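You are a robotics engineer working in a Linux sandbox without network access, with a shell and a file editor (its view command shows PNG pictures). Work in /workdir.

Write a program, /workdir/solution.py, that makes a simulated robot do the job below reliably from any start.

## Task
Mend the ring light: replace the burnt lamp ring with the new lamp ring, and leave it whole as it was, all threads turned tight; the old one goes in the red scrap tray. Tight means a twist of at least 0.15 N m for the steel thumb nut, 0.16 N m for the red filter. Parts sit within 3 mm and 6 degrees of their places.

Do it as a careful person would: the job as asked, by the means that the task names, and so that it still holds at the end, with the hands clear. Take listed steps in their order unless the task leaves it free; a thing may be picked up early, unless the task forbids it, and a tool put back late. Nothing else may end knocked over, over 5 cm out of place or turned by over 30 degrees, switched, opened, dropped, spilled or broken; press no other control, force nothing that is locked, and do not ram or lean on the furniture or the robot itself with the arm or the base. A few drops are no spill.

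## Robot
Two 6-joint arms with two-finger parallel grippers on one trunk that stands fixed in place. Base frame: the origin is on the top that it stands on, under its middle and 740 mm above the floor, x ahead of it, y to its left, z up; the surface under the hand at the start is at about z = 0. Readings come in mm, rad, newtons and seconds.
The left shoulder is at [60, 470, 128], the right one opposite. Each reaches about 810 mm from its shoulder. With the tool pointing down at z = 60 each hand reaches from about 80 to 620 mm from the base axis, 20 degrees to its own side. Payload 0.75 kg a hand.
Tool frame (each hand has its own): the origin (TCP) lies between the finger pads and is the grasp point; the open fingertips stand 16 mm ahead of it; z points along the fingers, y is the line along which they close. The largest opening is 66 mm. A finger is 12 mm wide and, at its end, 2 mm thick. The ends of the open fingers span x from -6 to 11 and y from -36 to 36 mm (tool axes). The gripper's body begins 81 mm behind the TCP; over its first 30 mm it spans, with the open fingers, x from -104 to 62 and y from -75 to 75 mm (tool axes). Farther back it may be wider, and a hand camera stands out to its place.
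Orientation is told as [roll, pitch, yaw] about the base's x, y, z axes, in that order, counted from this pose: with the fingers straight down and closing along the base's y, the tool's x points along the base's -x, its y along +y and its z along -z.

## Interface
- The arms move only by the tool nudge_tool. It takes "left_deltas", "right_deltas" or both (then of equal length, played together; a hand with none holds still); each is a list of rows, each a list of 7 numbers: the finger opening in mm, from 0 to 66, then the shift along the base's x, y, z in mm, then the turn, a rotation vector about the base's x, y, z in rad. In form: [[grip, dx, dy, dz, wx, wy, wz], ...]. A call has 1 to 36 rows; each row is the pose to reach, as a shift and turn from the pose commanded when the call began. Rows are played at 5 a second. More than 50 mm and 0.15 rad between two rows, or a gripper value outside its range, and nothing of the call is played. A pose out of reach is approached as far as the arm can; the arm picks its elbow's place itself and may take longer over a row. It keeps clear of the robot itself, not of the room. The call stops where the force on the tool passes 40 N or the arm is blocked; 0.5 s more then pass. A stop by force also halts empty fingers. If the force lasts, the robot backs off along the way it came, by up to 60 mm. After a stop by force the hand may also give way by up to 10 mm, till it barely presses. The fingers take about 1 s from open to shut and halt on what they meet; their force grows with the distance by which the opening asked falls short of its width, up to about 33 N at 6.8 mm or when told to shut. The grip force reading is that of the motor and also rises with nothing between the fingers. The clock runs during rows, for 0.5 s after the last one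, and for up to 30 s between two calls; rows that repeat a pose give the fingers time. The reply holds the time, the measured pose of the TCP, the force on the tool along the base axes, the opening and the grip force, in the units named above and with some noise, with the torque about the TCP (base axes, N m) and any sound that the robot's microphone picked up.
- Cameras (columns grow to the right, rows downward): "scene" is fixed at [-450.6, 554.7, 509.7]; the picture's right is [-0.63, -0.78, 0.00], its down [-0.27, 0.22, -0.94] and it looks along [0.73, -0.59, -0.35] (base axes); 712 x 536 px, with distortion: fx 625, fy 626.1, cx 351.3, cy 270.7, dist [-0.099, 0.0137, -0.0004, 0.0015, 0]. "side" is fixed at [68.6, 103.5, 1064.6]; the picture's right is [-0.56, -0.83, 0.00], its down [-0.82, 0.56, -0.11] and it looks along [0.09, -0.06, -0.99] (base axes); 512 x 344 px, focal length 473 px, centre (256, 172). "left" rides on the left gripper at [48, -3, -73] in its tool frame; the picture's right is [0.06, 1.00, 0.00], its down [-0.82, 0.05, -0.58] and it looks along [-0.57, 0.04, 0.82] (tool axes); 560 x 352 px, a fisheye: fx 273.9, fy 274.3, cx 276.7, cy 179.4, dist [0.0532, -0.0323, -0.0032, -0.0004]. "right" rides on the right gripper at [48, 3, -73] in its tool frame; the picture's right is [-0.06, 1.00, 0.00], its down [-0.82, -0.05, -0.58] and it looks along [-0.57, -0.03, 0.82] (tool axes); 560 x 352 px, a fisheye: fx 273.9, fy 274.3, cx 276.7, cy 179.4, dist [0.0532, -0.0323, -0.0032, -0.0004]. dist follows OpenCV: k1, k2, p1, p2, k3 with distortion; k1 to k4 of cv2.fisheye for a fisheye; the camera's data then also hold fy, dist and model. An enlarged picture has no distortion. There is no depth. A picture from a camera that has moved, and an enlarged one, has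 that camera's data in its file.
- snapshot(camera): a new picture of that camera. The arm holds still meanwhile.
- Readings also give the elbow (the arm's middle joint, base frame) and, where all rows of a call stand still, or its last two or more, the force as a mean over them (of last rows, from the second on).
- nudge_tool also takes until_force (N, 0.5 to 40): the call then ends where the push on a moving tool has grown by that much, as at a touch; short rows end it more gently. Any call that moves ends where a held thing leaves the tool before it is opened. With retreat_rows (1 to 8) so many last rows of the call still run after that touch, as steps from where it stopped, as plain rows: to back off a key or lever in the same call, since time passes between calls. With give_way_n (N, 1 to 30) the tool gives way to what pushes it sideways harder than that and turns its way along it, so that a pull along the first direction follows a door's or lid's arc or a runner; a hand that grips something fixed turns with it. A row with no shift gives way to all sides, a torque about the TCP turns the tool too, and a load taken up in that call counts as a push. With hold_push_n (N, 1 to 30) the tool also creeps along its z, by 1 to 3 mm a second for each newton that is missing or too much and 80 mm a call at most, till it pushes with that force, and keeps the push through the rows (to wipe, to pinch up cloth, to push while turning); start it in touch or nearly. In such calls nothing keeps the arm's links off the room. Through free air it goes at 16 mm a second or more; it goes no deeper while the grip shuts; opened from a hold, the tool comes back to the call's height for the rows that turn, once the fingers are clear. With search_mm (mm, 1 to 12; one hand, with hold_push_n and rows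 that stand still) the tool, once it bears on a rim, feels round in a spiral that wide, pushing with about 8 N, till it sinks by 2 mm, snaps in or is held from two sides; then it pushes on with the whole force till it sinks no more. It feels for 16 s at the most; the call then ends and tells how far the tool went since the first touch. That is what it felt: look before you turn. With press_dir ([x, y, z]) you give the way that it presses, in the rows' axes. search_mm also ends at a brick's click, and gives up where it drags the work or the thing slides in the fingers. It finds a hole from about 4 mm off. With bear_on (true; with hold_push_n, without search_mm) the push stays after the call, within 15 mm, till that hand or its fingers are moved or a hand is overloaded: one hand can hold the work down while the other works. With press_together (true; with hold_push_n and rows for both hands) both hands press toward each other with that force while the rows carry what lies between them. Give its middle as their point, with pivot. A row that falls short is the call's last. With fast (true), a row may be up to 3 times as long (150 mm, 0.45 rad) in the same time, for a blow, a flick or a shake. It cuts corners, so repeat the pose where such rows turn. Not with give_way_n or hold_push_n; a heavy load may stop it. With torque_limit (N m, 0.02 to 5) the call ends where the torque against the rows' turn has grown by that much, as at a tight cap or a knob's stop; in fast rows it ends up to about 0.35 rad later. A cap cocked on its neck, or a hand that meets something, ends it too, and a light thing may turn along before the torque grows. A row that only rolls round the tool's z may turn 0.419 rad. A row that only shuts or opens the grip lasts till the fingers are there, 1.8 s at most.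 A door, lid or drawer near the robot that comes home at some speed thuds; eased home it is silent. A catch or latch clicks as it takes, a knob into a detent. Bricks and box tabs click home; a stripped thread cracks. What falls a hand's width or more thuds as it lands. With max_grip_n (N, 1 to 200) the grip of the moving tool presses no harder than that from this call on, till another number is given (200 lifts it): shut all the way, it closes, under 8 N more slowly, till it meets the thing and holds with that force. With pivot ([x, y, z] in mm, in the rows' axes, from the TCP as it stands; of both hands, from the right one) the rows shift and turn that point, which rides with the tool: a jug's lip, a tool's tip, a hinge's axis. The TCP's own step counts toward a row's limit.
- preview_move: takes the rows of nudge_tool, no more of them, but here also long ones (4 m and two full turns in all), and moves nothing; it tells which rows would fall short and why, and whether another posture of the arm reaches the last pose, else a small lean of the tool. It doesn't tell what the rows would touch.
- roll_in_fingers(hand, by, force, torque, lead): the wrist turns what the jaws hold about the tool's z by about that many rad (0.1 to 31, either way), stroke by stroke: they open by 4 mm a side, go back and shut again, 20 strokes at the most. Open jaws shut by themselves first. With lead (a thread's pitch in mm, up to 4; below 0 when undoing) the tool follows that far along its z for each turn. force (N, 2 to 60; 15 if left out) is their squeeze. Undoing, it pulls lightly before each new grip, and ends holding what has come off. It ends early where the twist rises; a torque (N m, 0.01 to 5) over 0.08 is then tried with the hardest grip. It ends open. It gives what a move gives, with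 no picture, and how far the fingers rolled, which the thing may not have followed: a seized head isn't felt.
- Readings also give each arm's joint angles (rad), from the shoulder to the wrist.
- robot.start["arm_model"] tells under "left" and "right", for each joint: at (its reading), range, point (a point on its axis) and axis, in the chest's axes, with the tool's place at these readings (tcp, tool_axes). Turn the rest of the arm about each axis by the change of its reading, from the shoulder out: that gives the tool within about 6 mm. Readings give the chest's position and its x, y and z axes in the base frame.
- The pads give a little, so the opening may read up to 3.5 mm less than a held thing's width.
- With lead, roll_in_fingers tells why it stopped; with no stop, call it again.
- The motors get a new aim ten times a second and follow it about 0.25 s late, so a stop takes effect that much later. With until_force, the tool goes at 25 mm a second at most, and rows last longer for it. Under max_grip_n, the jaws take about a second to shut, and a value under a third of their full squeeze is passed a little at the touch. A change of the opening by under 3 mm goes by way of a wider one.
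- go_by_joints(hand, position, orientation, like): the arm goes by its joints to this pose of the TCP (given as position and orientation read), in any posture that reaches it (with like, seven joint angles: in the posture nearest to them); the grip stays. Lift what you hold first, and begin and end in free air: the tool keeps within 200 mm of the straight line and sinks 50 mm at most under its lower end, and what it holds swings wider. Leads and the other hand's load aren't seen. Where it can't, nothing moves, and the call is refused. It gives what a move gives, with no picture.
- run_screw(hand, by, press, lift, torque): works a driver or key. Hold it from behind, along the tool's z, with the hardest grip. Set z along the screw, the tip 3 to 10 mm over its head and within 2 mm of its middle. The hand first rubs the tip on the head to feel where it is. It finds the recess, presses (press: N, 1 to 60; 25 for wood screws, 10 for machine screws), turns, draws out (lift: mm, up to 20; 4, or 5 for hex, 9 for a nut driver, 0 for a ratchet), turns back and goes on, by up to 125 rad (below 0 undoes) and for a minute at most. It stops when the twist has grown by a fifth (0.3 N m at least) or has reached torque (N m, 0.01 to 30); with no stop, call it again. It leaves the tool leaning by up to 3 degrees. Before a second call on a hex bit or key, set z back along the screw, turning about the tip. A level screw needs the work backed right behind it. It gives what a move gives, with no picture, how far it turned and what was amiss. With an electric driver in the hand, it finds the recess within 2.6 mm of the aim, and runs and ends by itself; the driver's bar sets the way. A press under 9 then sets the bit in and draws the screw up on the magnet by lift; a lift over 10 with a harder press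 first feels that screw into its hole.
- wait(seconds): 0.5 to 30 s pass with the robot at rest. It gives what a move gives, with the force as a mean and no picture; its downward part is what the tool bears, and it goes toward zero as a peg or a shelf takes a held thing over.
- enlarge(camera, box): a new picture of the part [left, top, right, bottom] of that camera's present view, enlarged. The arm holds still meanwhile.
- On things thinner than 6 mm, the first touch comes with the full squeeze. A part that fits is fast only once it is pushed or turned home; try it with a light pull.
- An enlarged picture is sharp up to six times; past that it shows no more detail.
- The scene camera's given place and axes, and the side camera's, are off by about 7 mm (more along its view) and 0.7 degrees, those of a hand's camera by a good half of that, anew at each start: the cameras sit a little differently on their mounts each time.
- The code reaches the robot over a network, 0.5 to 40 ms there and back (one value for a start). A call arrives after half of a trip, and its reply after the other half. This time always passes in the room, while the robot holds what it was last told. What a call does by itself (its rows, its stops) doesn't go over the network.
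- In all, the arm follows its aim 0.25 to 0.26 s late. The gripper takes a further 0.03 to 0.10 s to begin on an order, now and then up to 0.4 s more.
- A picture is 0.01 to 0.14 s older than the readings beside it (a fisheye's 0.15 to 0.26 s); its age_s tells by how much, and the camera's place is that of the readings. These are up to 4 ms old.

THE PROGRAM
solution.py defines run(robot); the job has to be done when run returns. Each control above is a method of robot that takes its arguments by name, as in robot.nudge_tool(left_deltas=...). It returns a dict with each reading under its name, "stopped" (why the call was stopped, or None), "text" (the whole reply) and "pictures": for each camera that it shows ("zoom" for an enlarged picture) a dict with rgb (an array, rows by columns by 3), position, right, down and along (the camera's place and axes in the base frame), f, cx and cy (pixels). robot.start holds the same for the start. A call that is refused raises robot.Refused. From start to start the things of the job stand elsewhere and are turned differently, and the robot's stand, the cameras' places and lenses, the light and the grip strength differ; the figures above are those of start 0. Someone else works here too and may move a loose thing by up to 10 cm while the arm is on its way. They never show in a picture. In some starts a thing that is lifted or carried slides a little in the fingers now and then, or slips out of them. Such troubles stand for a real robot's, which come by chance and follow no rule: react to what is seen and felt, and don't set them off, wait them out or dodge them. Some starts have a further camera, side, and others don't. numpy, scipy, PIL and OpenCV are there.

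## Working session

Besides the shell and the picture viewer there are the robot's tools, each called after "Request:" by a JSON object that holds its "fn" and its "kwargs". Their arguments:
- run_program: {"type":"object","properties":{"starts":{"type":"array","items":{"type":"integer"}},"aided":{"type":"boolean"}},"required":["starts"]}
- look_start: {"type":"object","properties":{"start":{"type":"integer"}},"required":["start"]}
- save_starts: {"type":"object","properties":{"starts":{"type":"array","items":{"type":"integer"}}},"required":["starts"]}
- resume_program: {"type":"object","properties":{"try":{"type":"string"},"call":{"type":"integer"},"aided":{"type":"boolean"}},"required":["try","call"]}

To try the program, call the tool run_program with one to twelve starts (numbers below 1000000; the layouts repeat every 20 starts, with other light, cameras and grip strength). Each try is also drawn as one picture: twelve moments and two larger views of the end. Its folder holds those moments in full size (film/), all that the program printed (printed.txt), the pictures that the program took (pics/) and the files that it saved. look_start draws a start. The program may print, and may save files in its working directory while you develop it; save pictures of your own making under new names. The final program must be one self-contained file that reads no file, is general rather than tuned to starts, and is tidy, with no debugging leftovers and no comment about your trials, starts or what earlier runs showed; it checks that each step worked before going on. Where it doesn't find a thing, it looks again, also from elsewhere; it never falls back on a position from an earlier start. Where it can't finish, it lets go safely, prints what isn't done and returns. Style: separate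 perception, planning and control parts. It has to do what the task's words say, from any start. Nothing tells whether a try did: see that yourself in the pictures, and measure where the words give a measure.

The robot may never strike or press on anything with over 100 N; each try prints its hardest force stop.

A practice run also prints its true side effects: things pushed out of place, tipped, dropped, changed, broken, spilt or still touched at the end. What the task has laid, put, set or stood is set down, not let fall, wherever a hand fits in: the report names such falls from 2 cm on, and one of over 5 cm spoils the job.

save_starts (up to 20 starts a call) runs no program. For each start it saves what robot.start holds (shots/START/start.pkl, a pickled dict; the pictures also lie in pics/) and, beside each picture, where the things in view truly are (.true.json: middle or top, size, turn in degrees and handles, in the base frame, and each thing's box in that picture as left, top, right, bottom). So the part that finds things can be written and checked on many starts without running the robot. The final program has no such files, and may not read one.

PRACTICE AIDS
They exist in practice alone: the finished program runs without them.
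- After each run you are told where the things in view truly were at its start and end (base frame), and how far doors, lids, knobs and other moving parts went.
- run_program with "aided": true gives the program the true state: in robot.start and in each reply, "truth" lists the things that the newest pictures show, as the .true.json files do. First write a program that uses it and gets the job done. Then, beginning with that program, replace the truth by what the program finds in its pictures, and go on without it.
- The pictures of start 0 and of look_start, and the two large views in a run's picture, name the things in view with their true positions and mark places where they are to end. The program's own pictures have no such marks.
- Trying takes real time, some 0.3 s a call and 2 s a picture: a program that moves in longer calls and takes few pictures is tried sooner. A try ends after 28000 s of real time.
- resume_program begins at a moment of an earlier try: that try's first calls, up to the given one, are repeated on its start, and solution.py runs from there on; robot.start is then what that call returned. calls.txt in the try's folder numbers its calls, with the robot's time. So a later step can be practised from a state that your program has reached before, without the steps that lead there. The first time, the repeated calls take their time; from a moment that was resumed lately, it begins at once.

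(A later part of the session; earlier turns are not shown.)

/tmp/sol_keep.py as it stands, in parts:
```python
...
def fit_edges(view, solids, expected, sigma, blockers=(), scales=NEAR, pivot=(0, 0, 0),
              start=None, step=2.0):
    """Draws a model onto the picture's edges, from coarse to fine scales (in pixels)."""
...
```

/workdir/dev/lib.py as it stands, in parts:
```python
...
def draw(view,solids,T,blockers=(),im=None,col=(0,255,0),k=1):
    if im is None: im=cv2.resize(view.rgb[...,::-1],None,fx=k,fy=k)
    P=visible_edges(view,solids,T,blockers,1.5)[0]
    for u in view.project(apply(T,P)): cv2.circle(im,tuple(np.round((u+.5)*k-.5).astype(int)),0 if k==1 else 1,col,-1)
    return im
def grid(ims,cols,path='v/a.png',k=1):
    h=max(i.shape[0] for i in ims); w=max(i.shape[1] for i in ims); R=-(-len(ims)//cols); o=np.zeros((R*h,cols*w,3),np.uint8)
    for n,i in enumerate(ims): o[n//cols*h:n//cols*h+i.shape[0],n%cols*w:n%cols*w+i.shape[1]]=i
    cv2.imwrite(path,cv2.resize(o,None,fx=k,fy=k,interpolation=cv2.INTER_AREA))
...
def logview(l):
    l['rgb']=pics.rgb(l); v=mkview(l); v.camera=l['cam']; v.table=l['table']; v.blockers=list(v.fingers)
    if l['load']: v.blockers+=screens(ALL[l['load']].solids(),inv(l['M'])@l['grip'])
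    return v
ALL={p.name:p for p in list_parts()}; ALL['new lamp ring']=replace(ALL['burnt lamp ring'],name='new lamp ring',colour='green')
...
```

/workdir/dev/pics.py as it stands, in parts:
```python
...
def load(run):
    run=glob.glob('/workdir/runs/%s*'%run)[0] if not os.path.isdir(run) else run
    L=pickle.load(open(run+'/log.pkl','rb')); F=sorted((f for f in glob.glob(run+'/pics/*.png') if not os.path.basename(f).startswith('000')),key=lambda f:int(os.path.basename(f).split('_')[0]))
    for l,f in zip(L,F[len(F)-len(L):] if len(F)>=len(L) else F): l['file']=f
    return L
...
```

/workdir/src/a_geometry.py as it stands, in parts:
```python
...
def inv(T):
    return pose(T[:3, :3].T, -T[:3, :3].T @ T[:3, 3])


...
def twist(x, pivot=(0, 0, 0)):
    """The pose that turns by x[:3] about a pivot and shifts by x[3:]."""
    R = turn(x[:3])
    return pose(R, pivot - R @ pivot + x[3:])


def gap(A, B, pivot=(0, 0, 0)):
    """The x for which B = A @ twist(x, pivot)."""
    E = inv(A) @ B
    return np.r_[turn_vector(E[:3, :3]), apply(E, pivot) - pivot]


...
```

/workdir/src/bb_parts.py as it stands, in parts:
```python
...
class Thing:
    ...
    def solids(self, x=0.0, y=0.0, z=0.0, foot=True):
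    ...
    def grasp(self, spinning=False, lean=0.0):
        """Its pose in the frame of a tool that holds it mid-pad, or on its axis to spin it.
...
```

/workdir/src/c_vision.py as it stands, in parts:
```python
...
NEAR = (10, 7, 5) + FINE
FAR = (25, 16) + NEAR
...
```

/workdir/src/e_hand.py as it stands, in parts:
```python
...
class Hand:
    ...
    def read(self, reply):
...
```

```bash
cd /workdir; sed -n 300,600p src/f_job.py
```

```text
        tray = self.bench.tray
        for _ in range(5):
            if part.place is not None and self.bench.in_tray(part.place[:3, 3]):
                return
            if tray.place is None:
                self.search(tray)
            above = tray.place[:3, 3] + UP * 90
            hand = next((h for h in self.hands if h.load and h.spare_reach(above) > 8), None)
            if hand is None:
                self.empty_hands(self.hands)
                hand = max(self.hands, key=lambda h: h.spare_reach(above))
                self.fetch(hand, part)
            before = tray.place
            grasp = plan_grasp(hand, self.bench.room(), part, before @ shift(0, 0, TRAY_FLOOR),
                               self.cross_yaw(hand), [hand.grip])
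            if grasp is None:
                raise Trouble("there is no room for the hand in the tray")
            self.travel(hand, shift(0, 0, 75) @ grasp.tool, 4)
            found = self.find(hand.picture(close=False), tray)
            if found is None:
                self.search(tray)
                continue
            tray.place = found
            if apart(found, before) + 50 * abs(wrap(yaw_of(found) - yaw_of(before), math.pi)) < 7:
                self.lower_to(hand, standing(found[:3, 3] + UP * TRAY_FLOOR, yaw_of(grasp.place)))
        raise Trouble(f"the {part.name} could not be set into the tray")

    def empty_hands(self, users=None):
        for hand in self.hands:
            if hand.load:
                self.park(hand, users or [hand])

    # ---- the light

    def round_part(self, part, yaw, spinning=False):
        """The tool's pose round a part on the light, with the fingertips well above the next part."""
        lift = max(part.lift, 2.0) if part.threaded else part.lift + 1.4
        return self.on_seat(part, yaw, lift) @ inv(part.grasp(spinning))

    def surround(self, hand, part, yaw, spinning=False):
        """Centres the open fingers round a part that sits on the light."""
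        goal = self.round_part(part, yaw, spinning)
        if np.linalg.norm(hand.miss(goal)[0][:2]) < 8:
            hand.settle(goal, 0.9, pace=5, tries=6)
        way = hand.miss(goal)[0]
        if np.linalg.norm(way) > 5 or way[2] > (4 if part.threaded else 2):
            raise Trouble(f"the fingers do not get round the {part.name}")

    def approach(self, hand, part, yaw):
        """Brings the open fingers down round a part that sits on the light."""
        goal = self.round_part(part, yaw)
        self.travel(hand, shift(0, 0, max(part.height + 12, 160 - goal[2, 3])) @ goal, 2)
        hand.jaws(part.width + GAP)
        self.sight_light(hand)
        hand.settle(shift(0, 0, part.height - part.hold + 3) @ goal, 0.9, pace=12, tries=3)
        self.sight_light(hand)
        self.surround(hand, part, yaw)

    def off_pads(self, hand, part):
        """How far the axis of a part on the light lies from the middle of the finger pads."""
        return apart(hand.tool @ part.grasp(), self.bench.seat(part))

    def spin(self, hand, part, angle, **pushes):
        """Grips a threaded part and turns it clockwise. Returns the twist that is felt at the end."""
        part.lift = np.clip(part.lift - LEAD * angle, 0, part.thread)
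        hand.roll(angle, 0, **pushes)
        if not hand.holds(part) or self.off_pads(hand, part) > 8:
            raise Trouble(f"the fingers are off the {part.name}")
        return hand.twist_felt()

    def wind_back(self, hand, part, angle):
        """Opens the fingers and turns them round a threaded part, clear of the clamp and the barrel."""
        hand.jaws(part.width + GAP)
        if apart(hand.tool, self.bench.seat(part)) > 3:
            self.surround(hand, part, yaw_of(hand.tool), spinning=True)
        hand.roll(angle, hand.opening, push=min(0, hand.position[2] - TIP - BARREL_TOP - 1))

    def unscrew(self, hand, part):
        """Loosens a part and turns it off its thread. Near the thread's end it goes by short steps."""
        first, sweep = self.stroke(hand, part)
        self.approach(hand, part, first - sweep)
        loose = False
        for _ in range(18):
            turned, stroke = 0.0, sweep if loose else 0.7
            while turned < stroke - 0.25:
                angle = min(max((part.thread - part.lift) / LEAD + 0.6, 0.8), stroke - turned)
                height, turned = hand.position[2], turned + angle
                loose = self.spin(hand, part, -angle, last_push=-5) > -self.SNUG or loose
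                if hand.pulls_free(height):
                    hand.load, hand.grip = part, part.grasp(spinning=True)
                    return
            self.wind_back(hand, part, turned)
            self.surround(hand, part, first - sweep, spinning=loose)
        raise Trouble(f"the {part.name} does not come off")

    def take_off(self, part):
        """Takes the topmost part off the light, and keeps it in the hand."""
        hand = self.hand_at_light(part)
        if part.threaded:
            self.unscrew(hand, part)
        else:
            self.approach(hand, part, self.cross_yaw(hand))
            self.grip(hand, part, part.grasp())
        self.bench.mounted.remove(part)
        part.lift = part.thread
        clear = STUD_TOP + 8 - (hand.tool @ hand.grip)[2, 3]
        hand.move(shift(0, 0, clear) @ hand.tool, pace=6, learn=False)
        self.sight_light(hand)
        return hand

    def lead_in(self, hand, part, yaw):
        """Leads the held part over the barrel or the studs, by a few millimetres."""
        def goal(above):
            return self.on_seat(part, yaw, part.entry + above) @ inv(hand.grip)

        self.travel(hand, goal(11), 2)
        for _ in range(4):
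            self.sight_light(hand)
            hand.settle(goal(4), 0.7, pace=6, tries=4)
            self.sight_light(hand)
            hand.settle(goal(3), 0.6, pace=6, tries=4)
            hand.move(goal(-8), pace=2.5, learn=False)
            self.sight_light(hand)
            held = hand.tool @ hand.grip
            if held[2, 3] < part.seat[2] + part.entry - 3.5 and tilt_of(held) < 0.12:
                return
            hand.rise(hand.position[2] + 16)
            if not hand.holds_well():
                break
        raise Trouble(f"the {part.name} does not go on")

    def set_on(self, hand, part, yaw):
        """Lowers the held part onto its seat, or onto the start of its thread, and lets go."""
        self.lead_in(hand, part, yaw)
        if not part.threaded and not hand.touch_down(self.on_seat(part, yaw, 0) @ inv(hand.grip)):
            raise Trouble(f"the {part.name} sticks")
        self.let_go(hand, part.width + GAP)
        part.lift = part.thread
        self.bench.mounted.append(part)

    def screw_down(self, hand, part):
        """Runs a part down its thread and tightens it. Near the seat it goes by short steps.

        False if it finds no seat, or gets tight too soon.
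        """
        first, sweep = self.stroke(hand, part)
        for _ in range(int((part.lift / LEAD + 12) / sweep) + 3):
            self.surround(hand, part, first, spinning=True)
            turned, snug = 0.0, False
            while turned < sweep - 0.25 and not snug:
                angle = min(max((part.lift - 0.25) / LEAD, 0.3), sweep - turned)
                twist = self.spin(hand, part, angle, push=1.5, last_push=1.5 * (part.lift > 1))
                turned, snug = turned + angle, twist > (self.SNUG if part.lift < 0.25 else self.TIGHT)
            self.wind_back(hand, part, -turned)
            if snug and self.tighten(hand, part, first):
                return part.lift < 0.5
        return False

    def tighten(self, hand, part, yaw):
        """Turns a part on in short bouts, as hard as the fingers can. False if it runs freely."""
        firm = 0
        for bout in range(6):
            self.surround(hand, part, yaw - 0.17 * bout)
            twists = []
            while len(twists) < 2 or len(twists) < 6 and self.off_pads(hand, part) < 4:
                twists.append(self.spin(hand, part, 0.1))
            hand.jaws(part.width + GAP)
            twist = np.mean(sorted(twists)[-2:])
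            firm += twist > self.TIGHT
            if firm == 2 or twist < 0.1:
                break
        return firm == 2

    # ---- the steps of the job

    def dismantle(self, part):
        if part in self.bench.mounted:
            self.take_off(part)
        self.empty_hands()

    def discard(self, part):
        if part in self.bench.mounted:
            self.take_off(part)
        self.scrap(part)

    def put_on(self, part):
        hand = self.hand_at_light(part)
        yaw = self.stroke(hand, part)[0] if part.threaded else self.cross_yaw(hand)
        if part in self.bench.mounted:
            self.approach(hand, part, yaw)
        else:
            self.fetch(hand, part)
            self.set_on(hand, part, yaw)
        fast = not part.threaded or self.screw_down(hand, part)
        hand.rise(hand.position[2] + 22)
        lift = self.sight_part(hand, part, [part.lift])
        if lift is None:
            raise Trouble(f"the {part.name} is not seen on the light")
        part.lift = lift
        if not fast or lift > (1.6 if part.threaded else 3.5):
            self.take_off(part)
            raise Trouble(f"the {part.name} did not go home")
        part.lift = 0.0

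    # ---- the whole job

    def clear_hands(self):
        """Lifts the hands straight up, with what they still hold."""
        for hand in self.hands:
            if hand.load and not hand.holds(hand.load):
                hand.load = None
            if not hand.load and hand.opening == 0:
                hand.jaws(hand.width + GAP)
            if hand.position[2] < TRAVEL - 15:
                hand.rise(min(TRAVEL, hand.ceiling(hand.tool)))

    def locate(self, part):
        """Looks for a part that was lost sight of: on top of the light, and then on the table."""
        bench, hand = self.bench, self.hand_at_light(part)
        bench.mounted = [other for other in bench.mounted if other is not part]
        above = at_height(pointing_down(bench.seat(part)[:3, 3], self.cross_yaw(hand)), TRAVEL)
        self.travel(hand, hand.drawn_in(above), 4)
        hand.jaws(WIDEST)
        lift = self.sight_part(hand, part, np.arange(0, part.entry + 3, 3.0))
        if lift is None:
            self.search(part)
            return
        bench.mounted.append(part)
        if not part.threaded:
            part.lift = lift if lift > 3 else 0.0

    def attempt(self, step, *parts):
        """Does a step, and takes it up again from what is found if something goes amiss."""
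        for tries in range(6):
            try:
                if tries:
                    self.clear_hands()
                    for part in parts:
                        if part.place is None and all(hand.load is not part for hand in self.hands):
                            self.locate(part)
                return step(*parts)
            except Trouble as trouble:
                print(f"Amiss: {trouble}.")
        raise Trouble("this step failed again and again")

    def withdraw(self):
        """Sets down what is still held, and takes both hands away."""
        self.clear_hands()
        self.empty_hands()
        for hand in self.hands:
            self.rest(hand)

    def steps(self):
        burnt, *kept = self.bench.parts
        return ([("find the light, the new ring and the tray", self.survey)]
                + [(f"take off the {part.name}", self.dismantle, part) for part in reversed(kept)]
                + [(f"put the {burnt.name} in the tray", self.discard, burnt)]
                + [(f"put on the {part.name}", self.put_on, part) for part in (self.bench.new_ring, *kept)])

    def mend(self):
        """Does the steps in their order, and returns those that are not done."""
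        steps = self.steps()
        with suppress(Trouble):
            while steps:
                self.attempt(*steps[0][1:])
                steps.pop(0)
        with suppress(Trouble):
            self.attempt(self.withdraw)
        return [step[0] for step in steps]


def run(robot):
    left = Job(robot).mend()
    print(f"Not done: {'; '.join(left)}." if left else "The ring light is mended.")
```

```bash
cd /workdir; cat dev/dbg.py dev/full.py dev/lib.py dev/t27.py dev/t20.py dev/pics.py
```

```text
# ---------------- debugging hooks (development only)
import os, pickle, traceback, functools, time
np.set_printoptions(precision=1,suppress=True,linewidth=190)
TXT=open('log.txt','w'); LAST={'t':0}; LOG=[]; DEPTH=[0]; CALLS=[0]
def say(*a): print('%4d %4.0f'%(CALLS[0],LAST['t']),' '*DEPTH[0],*a,file=TXT,flush=True)
def truth(name): return [(t.get('centre'),t['yaw'],t.get('tilt')) for t in LAST.get('truth',[]) if t['name']==name]
def tname(p): return 'steel thumb nut' if p.kind=='nut' else {'new lamp ring':'lamp ring'}.get(p.name,p.name)
class Spy:
    def __init__(s,r): s.r=r; s.start=r.start; s.Refused=r.Refused; LAST.update(r.start)
    def __getattr__(s,n):
        def f(**k):
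            r=getattr(s.r,n)(**k); CALLS[0]+=1; LAST.update(r)
            if r.get('stopped'): say('STOPPED',r['stopped'][:90],r['left_contact_force'],r['right_contact_force'],r['left_position'],r['right_position'])
            for l in r['text'].split('\n'):
                if l and not l.startswith(('t:','left_','right_','chest','stopped','stops so far')) and n not in('enlarge','snapshot') and 'joints allow' not in l: say('TEXT',l[:260])
            return r
        return f
def brief(a):
    if isinstance(a,Grasp): return brief(a.tool)+'/lean %.2f'%tilt_of(a.grip)
    if isinstance(a,set): a=list(a)
    if isinstance(a,Thing): return a.name
    if isinstance(a,Hand): return a.side
    if isinstance(a,np.ndarray) and a.shape==(4,4): return '%s/%.0f'%(a[:3,3],np.degrees(yaw_of(a)))
    if isinstance(a,Fit): return 'fit%.2f'%a.score
    if isinstance(a,(list,tuple)): return '['+' '.join(map(brief,a))+']'
    if isinstance(a,View): return 'view'
    if isinstance(a,float): return '%.2f'%a
    return str(a)
def trace(cls,name,after=None,head=True):
    f=getattr(cls,name)
    def g(self,*a,**k):
        if head: say('>',name,*map(brief,a)); DEPTH[0]+=1
        try: r=f(self,*a,**k)
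        except Trouble as e:
            if head: DEPTH[0]-=1
            if not getattr(e,'told',0): say('!',name,e); e.told=1
            raise
        if head: DEPTH[0]-=1
        if after: after(self,r,*a,**k)
        return r
    setattr(cls,name,g)
def state(h): return '%s yaw %.0f w %.1f F %s tw %.2f'%(h.position,np.degrees(yaw_of(h.tool)),h.width,h.force,h.twist_felt())
for n in 'survey seek_light calibrate search pick_up fetch park scrap approach unscrew take_off set_on screw_down put_on clear_hands locate verify inspect find_on_light turn_over clear_away'.split():
    if hasattr(Job,n): trace(Job,n)
def _pic(h,v,close=True):
    v.n=CALLS[0]; LOG.append(dict(n=v.n,side=h.side,f=v.focal,c=v.centre,model=v.model,dist=v.dist,cam=v.camera,M=h.calibration.mount,width=h.width,table=v.table,load=h.load and h.load.name,grip=h.grip,truth=LAST.get('truth'),light=JOB[0].bench.light,mounted=[p.name for p in JOB[0].bench.mounted]))
    LAST['cam']=v.camera; LAST['view']=v
trace(Hand,'picture',_pic,False)
_add=Calibration.add_sighting
def _a(c,q,fit,place):
    g=gap(inv(c.tool(q)@c.mount)@place,fit.T,c.PIVOT); _add(c,q,fit,place); LOG[-1]['T']=fit.T; say('sight %.2f'%fit.score,g*[57,57,57,1,1,1])
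Calibration.add_sighting=_a
trace(Job,'check_grip',lambda j,r,h,v:say('grip',gap(h.load.grasp(),h.grip,(0,0,h.load.hold))*[57,57,57,1,1,1],'w',h.width,'at',(h.tool@h.grip)[:3,3],truth(tname(h.load)) or ''),False)
trace(Job,'find',lambda j,r,v,t:say('find',t.name,brief(r),truth(tname(t)) or ''),False)
trace(Job,'travel',lambda j,r,h,g,*a:say('travel',h.side,brief(g),h.miss(g)[0],'lean %.2f'%tilt_of(g) if tilt_of(g)>.1 else ''),False)
trace(Job,'lower_to',lambda j,r,h,g:say('lower_to',brief(g),r),False)
trace(Hand,'settle',lambda h,r,g,w=.6,**k:w<1.3 and say('settle',w,r,h.miss(g)[0]),False)
TW=[]; DRV=[]
_play=Hand.play
def _p(h,steps):
    m0=h.motors.copy(); sag=h.sag-2*h.LOADING*(h.arm.lever(steps[-1][0])-200); _play(h,steps); DRV.append((CALLS[0],h.side,m0,np.array([s[0] for s in steps[-3:]]),len(steps),sag,h.motors.copy(),bool(h.load),h.force.copy()))
Hand.play=_p
def padx(h):
    b=JOB[0].bench; p=min(b.parts[5:],key=lambda p:apart(h.tool,b.seat(p))); return (inv(h.tool)@b.seat(p))[0,3]
def onl(p): return [(t[0][2],t[1],t[2]) for t in truth(tname(p)) if t[0][2]>60 and (p.kind!='nut' or (t[0][1]>min(u[0][1] for u in truth('lamp clamp') or [t]))==(p.seat[1]>0))] or ''
_fol=find_on_light
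def find_on_light(v,p,*a):
    r=_fol(v,p,*a); say('lift',p.name,brief(r),onl(p),' '.join(TW)); TW.clear(); LOG[-1]['part']=(p.name,p.lift,r); return r
trace(Job,'tighten',lambda j,r,h,p,y:(say('tighten',r,' '.join(TW),onl(p)),TW.clear()),False)
trace(Hand,'roll',lambda h,r,a,o,**k:o==0 and (TW.append('%.2f/%.0f'%(h.twist_felt(),padx(h))) if 0<a<.31 else say('roll %.2f'%a,state(h))),False)
trace(Job,'wind_back',lambda j,r,h,p,a:(say('back %.1f'%apart(h.tool,j.bench.seat(p)),'count %.2f'%p.lift,' '.join(TW)),TW.clear()),False)
trace(Hand,'jaws',lambda h,r,o:TW and TW.append('open/%.0f'%padx(h)),False)
trace(Hand,'touch_down',lambda h,r,g:say('touch',r,'%.1f'%-h.miss(g)[0][2],h.force),False)
trace(Hand,'pulls_free',lambda h,r,z:(r or h.force[2]>-11) and say('pull',r,'%.1f'%(h.position[2]-z),h.force),False)
trace(Hand,'move',lambda h,r,*g,**k:k.get('learn',1) or say('push',h.miss(g[-1])[0],state(h)),False)
class _P(pickle.Pickler):
    def persistent_id(s,o):
        if isinstance(o,Spy): return 'robot'
        if isinstance(o,type) and o.__module__==__name__: return o.__name__
def checkpoint(j):
    _P(open('ck_%d.pkl'%CALLS[0],'wb')).dump(j)
def restore(path,robot):
    class U(pickle.Unpickler):
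        def persistent_load(s,n): return robot if n=='robot' else globals()[n]
    j=U(open(path,'rb')).load(); JOB[0]=j; CALLS[0]=int(path.split('_')[-1][:-4]); return j
def _ck(name):
    f=getattr(Job,name)
    def g(s,*a): checkpoint(s); return f(s,*a)
    setattr(Job,name,g)
for n in('dismantle','discard','put_on','locate'):
    if hasattr(Job,n): _ck(n)
JOB=[None]; _init=Job.__init__
def _i(s,r): JOB[0]=s; _init(s,r)
Job.__init__=_i
_run=run
def debug(main,robot):
    t=time.process_time()
    try: main(Spy(robot))
    except Exception as e: say(repr(e) if isinstance(e,Trouble) else traceback.format_exc()[-1500:]); print('CRASH',repr(e))
    finally:
        say('cpu',time.process_time()-t); pickle.dump(LOG,open('log.pkl','wb')); pickle.dump(DRV,open('drv.pkl','wb'))
        try:
            H=JOB[0].bench.room().heights; cv2.imwrite('map.png',cv2.resize(np.uint8(np.clip((H>0)*60+H*1.3,0,255))[::-1,::-1],None,fx=2,fy=2))
        except Exception as e: say(e)
def run(robot): debug(_run,robot)
import pickle,sys,os
os.chdir('/workdir')
for f in sorted(os.listdir('src')):
    if f.endswith('.py'): exec(open('src/'+f).read())
np.set_printoptions(precision=2,suppress=True,linewidth=170)
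def mkview(l):
    v=View(dict(rgb=l['rgb'],f=l['f'][0],fy=l['f'][1],cx=l['c'][0],cy=l['c'][1],right=[1,0,0],down=[0,1,0],along=[0,0,1],position=[0,0,0],model=l.get('model'),dist=l.get('dist')))
    v.fingers=[p@l['M'] for p in finger_hulls(l['width'])]; return v
def draw(view,solids,T,blockers=(),im=None,col=(0,255,0),k=1):
    if im is None: im=cv2.resize(view.rgb[...,::-1],None,fx=k,fy=k)
    P=visible_edges(view,solids,T,blockers,1.5)[0]
    for u in view.project(apply(T,P)): cv2.circle(im,tuple(np.round((u+.5)*k-.5).astype(int)),0 if k==1 else 1,col,-1)
    return im
def grid(ims,cols,path='v/a.png',k=1):
    h=max(i.shape[0] for i in ims); w=max(i.shape[1] for i in ims); R=-(-len(ims)//cols); o=np.zeros((R*h,cols*w,3),np.uint8)
    for n,i in enumerate(ims): o[n//cols*h:n//cols*h+i.shape[0],n%cols*w:n%cols*w+i.shape[1]]=i
    cv2.imwrite(path,cv2.resize(o,None,fx=k,fy=k,interpolation=cv2.INTER_AREA))
sys.path.insert(0,'/workdir/dev'); import pics
def logview(l):
    l['rgb']=pics.rgb(l); v=mkview(l); v.camera=l['cam']; v.table=l['table']; v.blockers=list(v.fingers)
    if l['load']: v.blockers+=screens(ALL[l['load']].solids(),inv(l['M'])@l['grip'])
    return v
ALL={p.name:p for p in list_parts()}; ALL['new lamp ring']=replace(ALL['burnt lamp ring'],name='new lamp ring',colour='green')
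def restore(path):
    class U(pickle.Unpickler):
        def persistent_load(s,n): return None if n=='robot' else globals()[n]
    return U(open(path,'rb')).load()
def lastck(run):
    import glob; return restore(max(glob.glob(f'runs/{run}/ck_*.pkl'),key=lambda f:int(f.split('_')[-1][:-4])))
def mapim(room): H=room.heights; return cv2.resize(np.uint8(np.clip((H>0)*60+H*1.3,0,255))[::-1,::-1],None,fx=2,fy=2)[...,None].repeat(3,2)
exec(open('dev/lib.py').read())
import glob
for run in sys.argv[1:]:
    L=pics.load(run); last=None; out=[]
    for l in L:
        if l['load'] and l['model'] is None:
            p=ALL[l['load']]
            if l['load']!=last: grip=l['grip']; out.append('|'+p.name[:3])
            v=logview({**l,'grip':grip}); f=find_held(v,p,inv(l['M'])@grip)
            if f: grip=l['M']@f.T; g=gap(p.grasp(),grip,(0,0,p.hold)); out.append('%.0f'%np.degrees(g[0]))
            else: out.append('NONE')
        last=l['load']
    print(run,' '.join(out))
exec(open('/workdir/dev/lib.py').read())
from collections import defaultdict
R=defaultdict(list)
for run in sys.argv[1:]:
  for l in pics.load(run):
    if 'T' not in l or l['load'] or l['model']: continue
    v=logview(l); M=[ALL[n] for n in l['mounted']]
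    names=list(ALL)[:8]
    cand=[(M[-1],True)] if M else []
    nxt=[ALL[n] for n in names if n not in l['mounted']]
    if nxt and not 'new lamp ring' in l['mounted']: cand.append((nxt[0],False))
    if 'part' in l: cand=[(ALL[l['part'][0]],True)]
    for part,there in cand:
        others=[m for m in M if m is not part]; light=l['T']
        seat, blockers = light @ shift(*part.seat), v.blockers + screens(light_solids(others), light)
        sigma = np.r_[0.008, 0.008, 0.004, 0.4, 0.4, 3]
        lifts=[l['part'][1]] if 'part' in l else [0] if there else np.arange(0,part.entry+1,4)
        fits = [fit_edges(v, part.solids(foot=False), seat @ shift(0, 0, lift), sigma, blockers, NEAR[2:],(0, 0, part.height), step=1.0) for lift in lifts]
        f=max(fits,key=lambda f:f.score); R[part.name.replace('left ','').replace('right ',''),there].append((f.score,colour_share(v,apply(f.T,face_points(part)),part.colour),apply(inv(seat) @ f.T, UP * part.height)[2] - part.height if 'part' not in l else 0))
for k in sorted(R):
    a=np.array(R[k]); print(k,len(a),'score',np.percentile(a[:,0],[0,10,50,100]),'col',np.percentile(a[:,1],[0,10,50,100]),'lift',np.percentile(a[:,2],[0,100]))
import pickle,sys,os,glob,cv2,numpy as np
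def load(run):
    run=glob.glob('/workdir/runs/%s*'%run)[0] if not os.path.isdir(run) else run
    L=pickle.load(open(run+'/log.pkl','rb')); F=sorted((f for f in glob.glob(run+'/pics/*.png') if not os.path.basename(f).startswith('000')),key=lambda f:int(os.path.basename(f).split('_')[0]))
    for l,f in zip(L,F[len(F)-len(L):] if len(F)>=len(L) else F): l['file']=f
    return L
def rgb(l): return cv2.imread(l['file'])[...,::-1]
if __name__=='__main__':
    L=load(sys.argv[1]); ns=[int(a) for a in sys.argv[3:]]; k=float(sys.argv[2])
    ims=[]
    for l in L:
        if l['n'] in ns:
            im=cv2.resize(cv2.imread(l['file']),None,fx=k,fy=k,interpolation=cv2.INTER_AREA); cv2.putText(im,str(l['n']),(3,14),0,.5,(0,255,255),1); ims.append(im)
    cols=min(len(ims),max(1,int(1400/ims[0].shape[1]))); h=max(i.shape[0] for i in ims); w=max(i.shape[1] for i in ims); R=-(-len(ims)//cols); o=np.zeros((R*h,cols*w,3),np.uint8)
    for n,i in enumerate(ims): o[n//cols*h:n//cols*h+i.shape[0],n%cols*w:n%cols*w+i.shape[1]]=i
    cv2.imwrite('/workdir/v/a.png',o)
```

```bash
cd /workdir; grep -n "" runs/022_start50/log.txt | awk -F: '{print $0}' | grep -E "^ *[0-9]+: +5[6-9][0-9] |^ *[0-9]+: +6[0-2][0-9] " | cut -c1-220 | head -70; python3 dev/pics.py 022_start50 0.8 573 577 581 584 ; python3 - <<'E'
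import sys; sys.path.insert(0,'/workdir/dev'); import pics
print([(l['n'],l['load']) for l in pics.load('022_start50') if 555<l['n']<620])
E
```

```text
484: 561  949     travel left [222.6 221.   40.8]/38 [-1.4 -0.3 -1.5] 
485: 562  949     find left thumb nut [220.  218.9   0. ]/0 [([228.0, 229.0, 8.0], 62.0, 0), ([73.0, 156.0, 8.0], 19.0, 0)]
486: 566  955     push [ 0.8  0.2 -0.3] [221.7 220.7  53.3] yaw 38 w 22.5 F [ 0.1 -1.6 -0.8] tw -0.01
487: 567  955     grip [ 3.5 -0.  -0.   0.1  0.8  1. ] w 22.5 at [218.  218.   35.6] [([227.0, 229.0, 44.0], 62.0, 0), ([73.0, 156.0, 8.0], 19.0, 0)]
488: 567  955   > set_on left left thumb nut 1.50
489: 570  961    travel left [200.  114.9 159.2]/86 [-0.2  0.5  0.4] 
490: 571  961    grip [ 3.4 -0.1 -0.   0.1  0.6  0.7] w 22.5 at [200.3 110.6 140.7] [([211.0, 121.0, 148.0], 110.0, 4), ([73.0, 156.0, 8.0], 19.0, 0)]
491: 571  961    sight 0.75 [-0.3 -0.3 -0.   0.3 -0.5  0.5]
492: 575  967    settle 0.7 False [ 1.1 -1.   0.1]
493: 576  967    grip [ 3.3 -0.1 -0.   0.2  0.6  0.7] w 22.5 at [198.8 112.4 133.8] [([210.0, 122.0, 142.0], 110.0, 4), ([73.0, 156.0, 8.0], 19.0, 0)]
494: 576  967    sight 0.76 [-0.  -0.4 -0.  -0.1 -0.3  0.1]
495: 579  970    settle 0.6 True [ 0.  -0.2 -1.5]
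496: 580  973    push [ 0.1  2.6 -4.5] [199.8 112.2 144.9] yaw 86 w 22.5 F [ 1.2 -3.2  6.4] tw 0.01
497: 581  973    grip [-18.8  -0.   -0.    0.2  -3.7  -0.4] w 22.5 at [199.5 114.3 125.8] [([210.0, 119.0, 135.0], 106.0, 17), ([73.0, 156.0, 8.0], 19.0, 0)]
498: 581  973    sight 0.81 [-0.  -0.1  0.   0.3  0.5  0.1]
499: 582  974   > screw_down left left thumb nut
500: 584  976    settle 0.9 True [0.3 0.7 0.2]
501: 585  979    STOPPED stopped in row 11 (left hand): the force on the tool passed its limit at 40 N (the reading [0.4, -0.6, 1.4] [-0.1, -0.4, 0.0] [200.7, 121.9, 144.0] [298.7, -429.3, 254.7]
502: 585  979    ! roll stopped in row 11 (left hand): the force on the tool passed its limit at 40 N (the readings are from after the stop); the commanded pose is now the measured one
503: 585  979  > clear_hands
504: 587  982   push [-1.5  2.5 -0.7] [195.  113.4 170.7] yaw -33 w 13.7 F [ 0.  -0.5 -1. ] tw 0.03
505: 587  982  > locate left thumb nut
506: 588  985   travel left [199.7 112.3 170. ]/-92 [-2.3  2.  -0.8] 
507: 590  986   sight 0.65 [-0.   0.6  0.1  0.3  0.9 -0.6]
508: 590  986   lift left thumb nut None [(130.0, -97.0, 146)] 
509: 590  986   > search left thumb nut
510: 591  989    travel left [200. 110. 290.]/-35 [-2.3  2.  -0.7] 
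511: 592  989    find left thumb nut [220.9  68.9   0. ]/0 [([211.0, 98.0, 130.0], -97.0, 146), ([73.0, 156.0, 8.0], 19.0, 0)]
512: 592  989  > put_on left thumb nut
513: 592  989   > fetch left left thumb nut
514: 593  992    travel left [204.1 110.7 200. ]/-68 [ 0.1  0.9 -0.3] 
515: 594  992    find left thumb nut [206.8   4.7   0. ]/0 [([211.0, 98.0, 130.0], -97.0, 146), ([73.0, 156.0, 8.0], 19.0, 0)]
516: 595  996    travel left [239.1 110.1 200. ]/-114 [1.3 0.7 1.3] 
517: 596  996    find left thumb nut [144.9  35.    0. ]/-0 [([211.0, 98.0, 130.0], -97.0, 146), ([73.0, 156.0, 8.0], 19.0, 0)]
518: 597 1001    travel left [179.2  85.9 200. ]/-22 [ 0.1  1.4 -1.2] 
519: 598 1001    find left thumb nut [262.1  81.    0. ]/0 [([211.0, 98.0, 130.0], -97.0, 146), ([73.0, 156.0, 8.0], 19.0, 0)]
520: 598 1001   ! fetch no hand can get at the left thumb nut
521: 598 1001  > clear_hands
522: 598 1001  > put_on left thumb nut
523: 598 1001   > fetch left left thumb nut
524: 598 1001    > pick_up left left thumb nut
525: 600 1007     travel left [269.   80.7  62. ]/-2 [ 0.  -0.7  1.3] lean 0.40
526: 602 1008     find left thumb nut None [([211.0, 98.0, 130.0], -97.0, 146), ([73.0, 156.0, 8.0], 19.0, 0)]
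527: 602 1008     > search left thumb nut
528: 603 1012      travel left [241.3 120.9 250. ]/-62 [ 0.3  1.4 -0.4] 
529: 604 1012      find left thumb nut [231.2 119.2   0. ]/0 [([211.0, 98.0, 130.0], -97.0, 146), ([73.0, 156.0, 8.0], 19.0, 0)]
530: 605 1016    travel left [211.3 159.6 200. ]/-64 [-1.2 -0.6 -1.1] 
531: 606 1016    find left thumb nut [-91.2 -81.9   0. ]/-0 [([211.0, 98.0, 130.0], -97.0, 146), ([73.0, 156.0, 8.0], 19.0, 0)]
532: 607 1019    travel left [246.3 161.6 200. ]/-110 [ 2.3 -0.8  0.2] 
533: 608 1019    find left thumb nut [232.5 120.    0. ]/0 [([211.0, 98.0, 130.0], -97.0, 146), ([73.0, 156.0, 8.0], 19.0, 0)]
534: 609 1024    travel left [188.4 133.1 200. ]/-18 [-1.4 -0.4  0.3] 
535: 610 1024    find left thumb nut [165.3 119.5   0. ]/0 [([211.0, 98.0, 130.0], -97.0, 146), ([73.0, 156.0, 8.0], 19.0, 0)]
536: 610 1024   ! fetch no hand can get at the left thumb nut
537: 610 1024  > clear_hands
538: 610 1024  > put_on left thumb nut
539: 610 1024   > fetch left left thumb nut
540: 611 1028    travel left [152.3 162.6 200. ]/-73 [-0.3  0.2 -2.5] 
541: 612 1028    find left thumb nut [ 67.5 158.4   0. ]/0 [([211.0, 98.0, 130.0], -97.0, 146), ([73.0, 156.0, 8.0], 19.0, 0)]
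542: 613 1031    travel left [187.2 158.8 200. ]/-119 [ 0.  -1.2 -0.4] 
543: 614 1031    find left thumb nut [231.5 119.3   0. ]/0 [([211.0, 98.0, 130.0], -97.0, 146), ([73.0, 156.0, 8.0], 19.0, 0)]
544: 615 1036    travel left [125.4 140.2 200. ]/-27 [-0.7  0.6  0.4] 
545: 616 1036    find left thumb nut [309.4  21.8   0. ]/0 [([211.0, 98.0, 130.0], -97.0, 146), ([73.0, 156.0, 8.0], 19.0, 0)]
546: 616 1036   ! fetch no hand can get at the left thumb nut
547: 616 1036  > clear_hands
548: 616 1036  > put_on left thumb nut
549: 616 1036   > fetch left left thumb nut
550: 616 1036    > pick_up left left thumb nut
551: 618 1043     travel left [312.2  21.7  62. ]/-2 [ 0.1 -1.6  2.2] 
552: 620 1044     find left thumb nut None [([211.0, 98.0, 130.0], -97.0, 146), ([73.0, 156.0, 8.0], 19.0, 0)]
553: 620 1044     > search left thumb nut
[(558, None), (562, None), (567, 'left thumb nut'), (571, 'left thumb nut'), (576, 'left thumb nut'), (581, 'left thumb nut'), (590, None), (592, None), (594, None), (596, None), (598, None), (602, None), (604, None), (606, None), (608, None), (610, None), (612, None), (614, None), (616, None)]
```

```bash
cd /workdir; cat > dev/t28.py <<'E'
exec(open('dev/lib.py').read())
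L=pics.load('022_start50'); ims=[]
for l in L:
    if l['n'] in (571,576,581):
        p=ALL[l['load']]
        if l['n']==571: grip=l['grip']
        v=logview({**l,'grip':grip}); exp=inv(l['M'])@grip
        for t0 in (0,-0.3,0.3):
          for sc in (NEAR,FAR):
            sigma=np.r_[np.radians([12,0.3,0.5]),1.5,3,3]
            f=fit_edges(v,p.solids(),exp,sigma,v.fingers,sc,(0,0,p.height/2),exp@twist(np.r_[t0,0,0,0,0,0],(0,0,p.height*0.6)),step=1.0)
            print(l['n'],t0,len(sc),'%.2f'%f.score,gap(exp,f.T,(0,0,p.height/2))*[57,57,57,1,1,1])
        sigma=np.r_[np.radians([.2,0.3,0.5]),1.5,3,3]
        g=fit_edges(v,p.solids(),exp,sigma,v.fingers,NEAR,(0,0,p.height/2),step=1.0); print('level %.2f'%g.score,gap(exp,g.T,(0,0,p.height/2))*[57,57,57,1,1,1])
        ims.append(draw(v,p.solids(),g.T,v.fingers,k=1)[200:600,150:600])
grid(ims,3)
E
python3 dev/t28.py
```

```text
571 0 7 0.68 [-2.86 -0.03  0.   -0.08  0.65  1.41]
571 0 9 0.68 [-2.85 -0.03  0.   -0.08  0.66  1.42]
571 -0.3 7 0.68 [-2.86 -0.03  0.   -0.08  0.65  1.41]
571 -0.3 9 0.68 [-2.85 -0.03  0.   -0.08  0.66  1.42]
571 0.3 7 0.68 [-2.85 -0.03  0.   -0.08  0.65  1.41]
571 0.3 9 0.68 [-2.86 -0.03  0.   -0.08  0.65  1.41]
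level 0.64 [-0.06  0.   -0.   -0.14  1.89  2.71]
576 0 7 0.68 [-3.06 -0.02  0.   -0.07  0.53  1.27]
576 0 9 0.68 [-3.05 -0.02  0.   -0.07  0.53  1.28]
576 -0.3 7 0.68 [-3.05 -0.02  0.   -0.07  0.53  1.28]
576 -0.3 9 0.68 [-3.05 -0.02  0.   -0.07  0.53  1.28]
576 0.3 7 0.68 [-3.05 -0.02  0.   -0.07  0.53  1.28]
576 0.3 9 0.68 [-3.06 -0.02  0.   -0.07  0.53  1.28]
level 0.64 [-0.06  0.   -0.   -0.15  1.88  2.7 ]
581 0 7 0.51 [-24.01  -0.01   0.    -0.08  -1.36   0.89]
581 0 9 0.51 [-24.    -0.01   0.    -0.08  -1.36   0.89]
581 -0.3 7 0.51 [-24.02  -0.01   0.    -0.08  -1.37   0.88]
581 -0.3 9 0.51 [-24.01  -0.01   0.    -0.08  -1.37   0.89]
581 0.3 7 0.34 [15.2   0.01  0.    0.11 -1.69 -0.07]
581 0.3 9 0.51 [-24.03  -0.01   0.    -0.08  -1.37   0.89]
level 0.40 [-0.06 -0.01  0.   -0.4   4.55  5.25]
```

View /workdir/v/a.png

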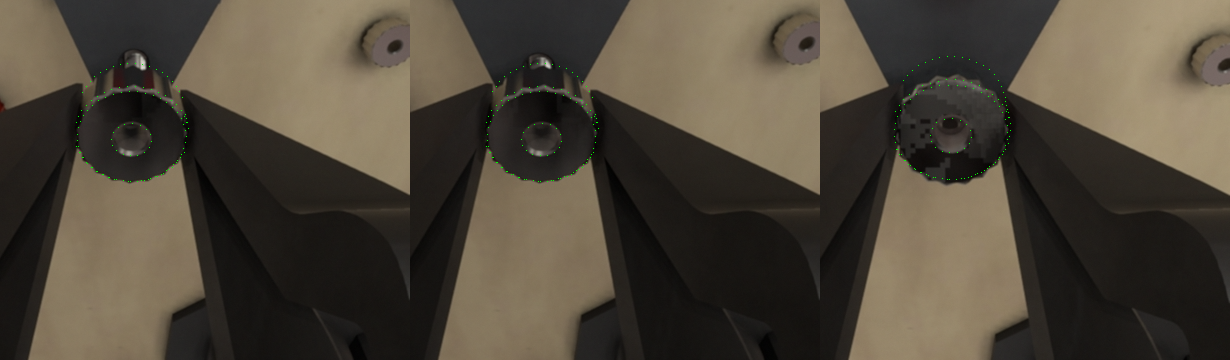

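```bash
cd /workdir; cat > dev/t29.py <<'E'
exec(open('dev/lib.py').read())
# level vs free fit margins for held nuts
def both(view,part,expected):
    def fit_with(tilt, scales):
        sigma = np.r_[np.radians([tilt, 0.3, 0.5 if part.round else 1.5]), 1.5, 3, 3]
        return fit_edges(view, part.solids(), expected, sigma, view.fingers, scales,(0, 0, part.height / 2), step=1.0)
    return fit_with(0.2, NEAR), fit_with(8, FAR)
for run in sys.argv[1:]:
    L=pics.load(run); last=None; out=[]
    for l in L:
        if l['load'] and l['model'] is None and 'nut' in l['load']:
            p=ALL[l['load']]
            if l['load']!=last: grip=l['grip']; out.append('|')
            v=logview({**l,'grip':grip}); a,b=both(v,p,inv(l['M'])@grip)
            t=gap(p.grasp(),l['M']@b.T,(0,0,p.hold))
            out.append('%.0f:%+.0f(%.0f)'%(np.degrees(t[0]),100*(b.score-a.score),100*a.score))
            grip=l['M']@a.T
        last=l['load']
    print(run,' '.join(out))
E
python3 dev/t29.py 022_start50 022_start55 022_start56 022_start62 022_start68 022_start70 021_start46 021_start57 021_start59
```

```text
022_start50 | -0:+0(66) -0:-0(68) | 0:+0(64) | -20:+1(72) -20:+1(74) | -0:-0(63) 1:+1(67) 0:+0(68) -18:+6(44)
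022_start55 | -0:+0(61) -0:+0(64) | -0:+1(65) -1:+0(61) | -1:+1(64) -0:-0(67) -0:+0(65) 3:+4(61) | -0:+0(64) -0:+0(61) 0:-0(62) 0:+0(64)
022_start56 | 0:+0(61) 0:-0(64) | 1:+1(72) -0:+0(66) | -0:+0(64) 0:-0(67) 0:-0(67) 0:+0(67) 0:+0(64) 0:-0(67) 3:+2(61) | -0:-0(57) -0:+0(64) 0:+0(63) 2:+4(57)
022_start62 | 1:+1(60) 0:+0(64) | -0:+0(58) -1:-0(61) | -1:+0(61) 1:+1(62) 1:+1(61) 4:+6(54) | -0:-0(60) -0:+0(59) 0:+0(62) 2:+4(56)
022_start68 | -0:-0(67) -0:-0(65) | 0:+0(71) -0:+0(65) | 0:+0(60) 0:-0(70) 0:-0(69) 1:+0(68) | -0:+0(64) -1:-0(62) -1:+2(64) 2:+2(60)
022_start70 | 1:+1(68) 0:+0(71) | -0:-0(68) -0:-0(72) | 0:+0(72) 1:+0(71) 0:+0(71) 3:+5(63) | 0:+0(76) -1:-0(66) 0:+0(71) 3:+15(62)
021_start46 | 0:-1(67) -0:-0(64) | 1:+1(72) 0:-0(65) | -0:-0(68) 1:-0(71) -1:+1(73) 4:+3(64) | -0:+0(65) -0:-0(57) 0:-0(60) 0:+0(64) -0:+0(58) 0:-0(63) 4:+14(50)
021_start57 | 0:+0(74) -0:+0(73) | 1:+1(67) 1:+1(68) | 0:+0(65) 1:+0(67) 0:-0(68) 4:+6(58) | -0:+0(72) 0:+0(68) 0:-0(70) 3:+9(62)
021_start59 | -0:-0(60) -0:-0(66) | 0:+0(60) -0:-0(61) | -0:+0(61) 0:+0(64) -0:+0(64) 3:+8(54) | -0:+0(64) -0:-0(63) -0:-0(64) 4:+15(52)
```

```bash
cd /workdir; sed -e "s/ and 'nut' in l\['load'\]/ and 'nut' not in l['load']/; s/out.append('|')/out.append('|'+p.name[:3])/" dev/t29.py > dev/t30.py; python3 dev/t30.py 022_start50 022_start55 022_start56 022_start62 022_start68 022_start70
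```

```text
022_start50 |red -2:-4(63) -0:+0(78) |lam 1:+0(77) 1:+0(69) |pol -0:+0(58) -1:+1(66) |dif 2:+8(59) 2:+6(45) |ref 2:+1(69) 2:+8(69) |bur 1:+4(57) 1:+2(61) |new -0:+0(67) -0:-0(63) -0:-0(65) -0:+0(63) |ref 1:+4(70) 1:+1(66) 1:+2(67) 1:+1(68) |dif 2:+4(53) 2:+4(63) 2:+3(65) 2:+3(65) |pol -0:+0(57) 0:+0(60) -0:-1(62) 0:+0(57) |lam 0:-0(78) 0:-0(74) 0:+0(76) 0:+0(74)
022_start55 |red -17:-5(57) -2:+3(66) |lam 1:+1(82) 1:+0(76) |pol -0:+0(62) -0:+0(61) |dif 2:+4(55) -1:+4(63) |ref 2:+0(73) 1:+1(72) |bur 1:+3(57) -0:-0(62) |bur -0:-2(57) -2:+6(53) |new -0:+0(64) -0:-0(61) -0:+0(64) -0:-0(63) |ref 1:+4(69) 2:+0(72) 1:-4(73) 2:-0(72) |dif -1:+1(56) 2:+9(54) 18:-28(56) 18:-26(55) |pol 0:-0(60) 0:-0(62) -0:-0(63) 1:-1(59) |lam 0:+0(79) 0:-1(82) 0:+0(82) 0:-0(83) |red -2:+5(67) -15:-13(63) -15:-8(65) -16:-4(61)
022_start56 |red 0:+1(63) -4:+0(71) |lam 0:+0(80) 0:-0(85) |pol -1:+1(65) -0:+0(66) |dif 2:+5(58) 1:+2(58) |ref 2:+8(71) 2:+8(67) |bur 1:+4(57) 1:+1(63) |bur 0:+0(60) -1:-0(55) |new -0:+0(63) -0:+0(63) |new -0:-0(68) 0:+0(66) 0:-0(65) -0:-0(66) |ref 1:+5(68) 2:+5(73) 2:+3(75) 2:+1(76) |dif 1:+3(57) 2:+4(58) 2:+2(61) 3:-5(60) |pol -0:+0(69) -0:+1(66) -0:+0(66) 0:-0(61) |lam 0:-0(85) 0:-0(81) 0:-0(82) 0:-0(84) |red -1:+5(67) -2:-4(63) -18:-20(67) -18:-7(58)
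022_start62 |red 1:-1(61) 1:+5(70) |lam -0:+0(73) 0:-0(78) |pol 1:+3(58) 0:+0(65) 1:+3(67) 1:+0(63) 1:+1(66) |ref 1:+4(66) |bur 2:+7(55) 1:-0(65) |bur -2:+1(56) -1:-0(55) |new -0:-0(64) -0:+0(66) -0:+0(67) 0:+0(63) |ref 1:+6(57) 1:+1(67) 1:+1(66) 1:+1(66) |dif -1:+2(42) 2:+5(57) 1:+3(59) 2:+4(62) |pol -0:+0(60) 0:+0(60) 0:+0(60) 1:+0(52) |lam -1:+2(78) -1:+2(72) -1:+1(75) -1:-0(75) |red 1:+3(73) 1:+1(62) -16:-4(57) -17:-2(58)
022_start68 |red 1:+2(71) -0:-0(71) |lam 0:+0(72) 1:+1(70) |pol -1:+1(64) -1:+2(61) |dif -0:+0(53) -1:+2(63) |ref 2:+8(67) 1:+3(65) |bur -1:+2(57) -1:-1(57) |new -1:+1(64) -1:+1(63) -1:+1(62) -1:+0(62) |ref 1:-1(62) 1:+5(68) 1:+3(72) 1:+2(67) |dif -1:+3(62) -0:+0(54) -0:-0(55) -0:-0(56) |pol -1:+2(62) -0:+1(65) -1:+1(65) -1:+1(65) |lam 0:+0(71) 1:+0(73) 1:-0(72) 1:-0(77) |red 0:+0(73) 0:+2(67) -17:-20(67) -18:-21(68)
022_start70 |red 1:-0(64) 1:+3(78) |lam 1:-0(82) 1:-1(75) |pol -0:+1(64) -1:+1(64) |dif 1:+3(64) 1:+2(60) |ref 1:+7(69) 1:+5(71) |bur 2:+6(56) 2:+5(60) |new -1:+1(66) -0:-0(63) -0:+0(63) -0:+0(63) |ref 1:+2(72) 1:+2(75) 1:+1(75) 1:+1(76) |dif 2:+9(55) 1:+1(67) 1:+1(69) 1:+1(69) |pol -0:+1(64) -0:+0(63) -0:+0(63) 0:-0(59) |lam -0:+0(75) 0:-0(81) 0:-0(81) 0:+0(80) |red 1:+3(76) -1:-3(64) -18:-7(65) -19:-12(63)
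```

```bash
cd /workdir; for r in runs/02[12]_*; do awk -v r=$r '/> set_on .* thumb nut/{f=1} f&&/push/{p=$0} f&&/grip/{g=$0} /> screw_down/&&f{print substr(r,6), p; f=0}' $r/log.txt; done | sed -E 's/ +/ /g' | cut -c1-140; grep -B14 "STOPPED" runs/022_start50/log.txt | head -5 | cut -c1-100
```

```text
021_start46 545 957 push [-0. -0.2 -2. ] [255.7 142. 154.4] yaw 93 w 22.4 F [-1.4 2.4 -0.8] tw -0.03
021_start46 654 1147 push [ 0. -0.3 -2.4] [256.6 58.4 146.4] yaw 88 w 22.2 F [-0.6 1.3 2.6] tw 0.01
021_start52 557 948 push [ 0.5 -0.5 -0.9] [259.2 112.9 145.3] yaw 91 w 22.5 F [1.1 0.7 1.8] tw 0.00
021_start52 639 1097 push [-1. 2. -3.2] [258.9 24.4 144.4] yaw 86 w 22.3 F [-1.8 0.1 -0.5] tw -0.01
021_start55 552 962 push [ 0.4 -0.8 -0.8] [215.2 62.9 143.3] yaw 81 w 22.2 F [-1.3 0.2 3.2] tw 0.04
021_start55 631 1113 push [ 0.7 -0.8 -3.1] [207.1 -28.7 143.9] yaw -139 w 22.3 F [ 0.7 1.7 -0.5] tw -0.02
021_start57 529 902 push [ 0.3 -0.6 -1.5] [267.2 134.1 143. ] yaw 92 w 22.7 F [-2. 3.2 3.2] tw -0.02
021_start57 602 1041 push [ 0.4 -0.6 -2.8] [265.6 47.4 145.2] yaw 87 w 22.3 F [-2.3 4.6 1.6] tw 0.02
021_start59 518 899 push [-0.1 -0.6 -1.4] [194.7 123.6 143.4] yaw 86 w 22.5 F [ 1. -1.5 6.4] tw -0.02
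021_start59 595 1043 push [ 0.2 -0. -2.3] [196.9 38. 144.5] yaw 82 w 22.1 F [-1. 0.8 4.8] tw 0.01
021_start60 527 900 push [-0.3 -0.9 -2.1] [273.4 142.9 145.9] yaw 93 w 22.3 F [-0.8 2.7 3.5] tw -0.04
021_start60 606 1047 push [ 1.1 -1.2 -2.9] [269.8 57.5 152.9] yaw 87 w 22.3 F [-3.3 5.5 -5.4] tw 0.04
021_start61 595 985 push [ 0.5 -0.8 -1.4] [263.8 84.5 143.9] yaw 90 w 22.5 F [ 1.4 -2.4 4.2] tw 0.03
021_start61 682 1142 push [ 0.4 -1.4 -1.6] [266.5 -4.2 143.5] yaw -138 w 22.3 F [ 3.8 6.7 -0.9] tw 0.01
021_start63 588 967 push [ 0. -0.6 -1.1] [314.5 72.9 143.3] yaw 93 w 22.4 F [ 3.9 -6.2 7.3] tw 0.01
021_start63 679 1127 push [-0.7 0.6 -0.3] [315.5 -17.5 141.5] yaw -144 w 22.8 F [3. 4.4 7. ] tw -0.02
021_start68 591 971 push [ 0.4 -0.7 -0.3] [364. 36.1 141.5] yaw 96 w 22.6 F [-0.3 -0.3 -0.8] tw -0.03
021_start68 694 1148 push [-1. -0.9 -1.5] [362.1 -53.4 142.4] yaw -154 w 22.5 F [5.5 7.5 7.2] tw -0.01
022_start50 580 973 push [ 0.1 2.6 -4.5] [199.8 112.2 144.9] yaw 86 w 22.5 F [ 1.2 -3.2 6.4] tw 0.01
022_start55 536 940 push [ 0.3 -0.7 -1.4] [215.7 63. 141.5] yaw 80 w 22.1 F [ 0. -0.5 6.1] tw -0.00
022_start55 616 1092 push [ 0.1 -0.6 -3.1] [210.6 -26.2 142.4] yaw -139 w 22.7 F [-0.7 -1.2 -3.6] tw -0.04
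022_start56 555 951 push [-0. -0.1 -1. ] [260.1 73.3 140.3] yaw 89 w 22.1 F [0.2 2. 1.6] tw 0.02
022_start56 630 1096 push [ 1.2 0.3 -1.4] [260.5 -17.1 140.7] yaw -142 w 22.8 F [-0.9 -0.4 1.1] tw -0.01
022_start62 581 974 push [ 1.3 -1.1 -0.8] [317. 78.3 141. ] yaw 94 w 22.6 F [-0.5 0.5 3.4] tw -0.00
022_start62 665 1130 push [ 0.3 0.4 -1.2] [324.2 -12.7 140.2] yaw -139 w 22.8 F [1.9 4.7 1.7] tw 0.02
022_start68 587 965 push [-0.3 -0.4 -0.6] [365.2 35. 138.7] yaw 96 w 22.5 F [ 4.8 -7. 1.5] tw -0.06
022_start68 686 1152 push [ 0.3 0.3 -0.5] [359.8 -55.2 139.4] yaw -154 w 22.6 F [-2.8 -2.7 1.5] tw 0.02
022_start70 474 820 push [ 0.4 -0.1 -0.6] [197.9 113.6 140.4] yaw 86 w 22.5 F [-2. 4.6 -0.8] tw 0.05
022_start70 553 968 push [ 0.4 -0.3 -1.7] [195.2 28.3 141. ] yaw 81 w 22.8 F [ 0.9 -2.6 7.7] tw 0.05
 203  409    back 1.5 count 4.33 
 204  410    settle 0.9 True [ 0.1 -0.9 -0.7]
 205  415    roll -5.30 [199.1 113.6 142.5] yaw 86 w 22.4 F [  1.3   1.5 -18.5] tw 0.04
 207  420    back 1.0 count 5.17 
 209  422    settle 0.9 True [-0.7 -0.4 -1.4]
```

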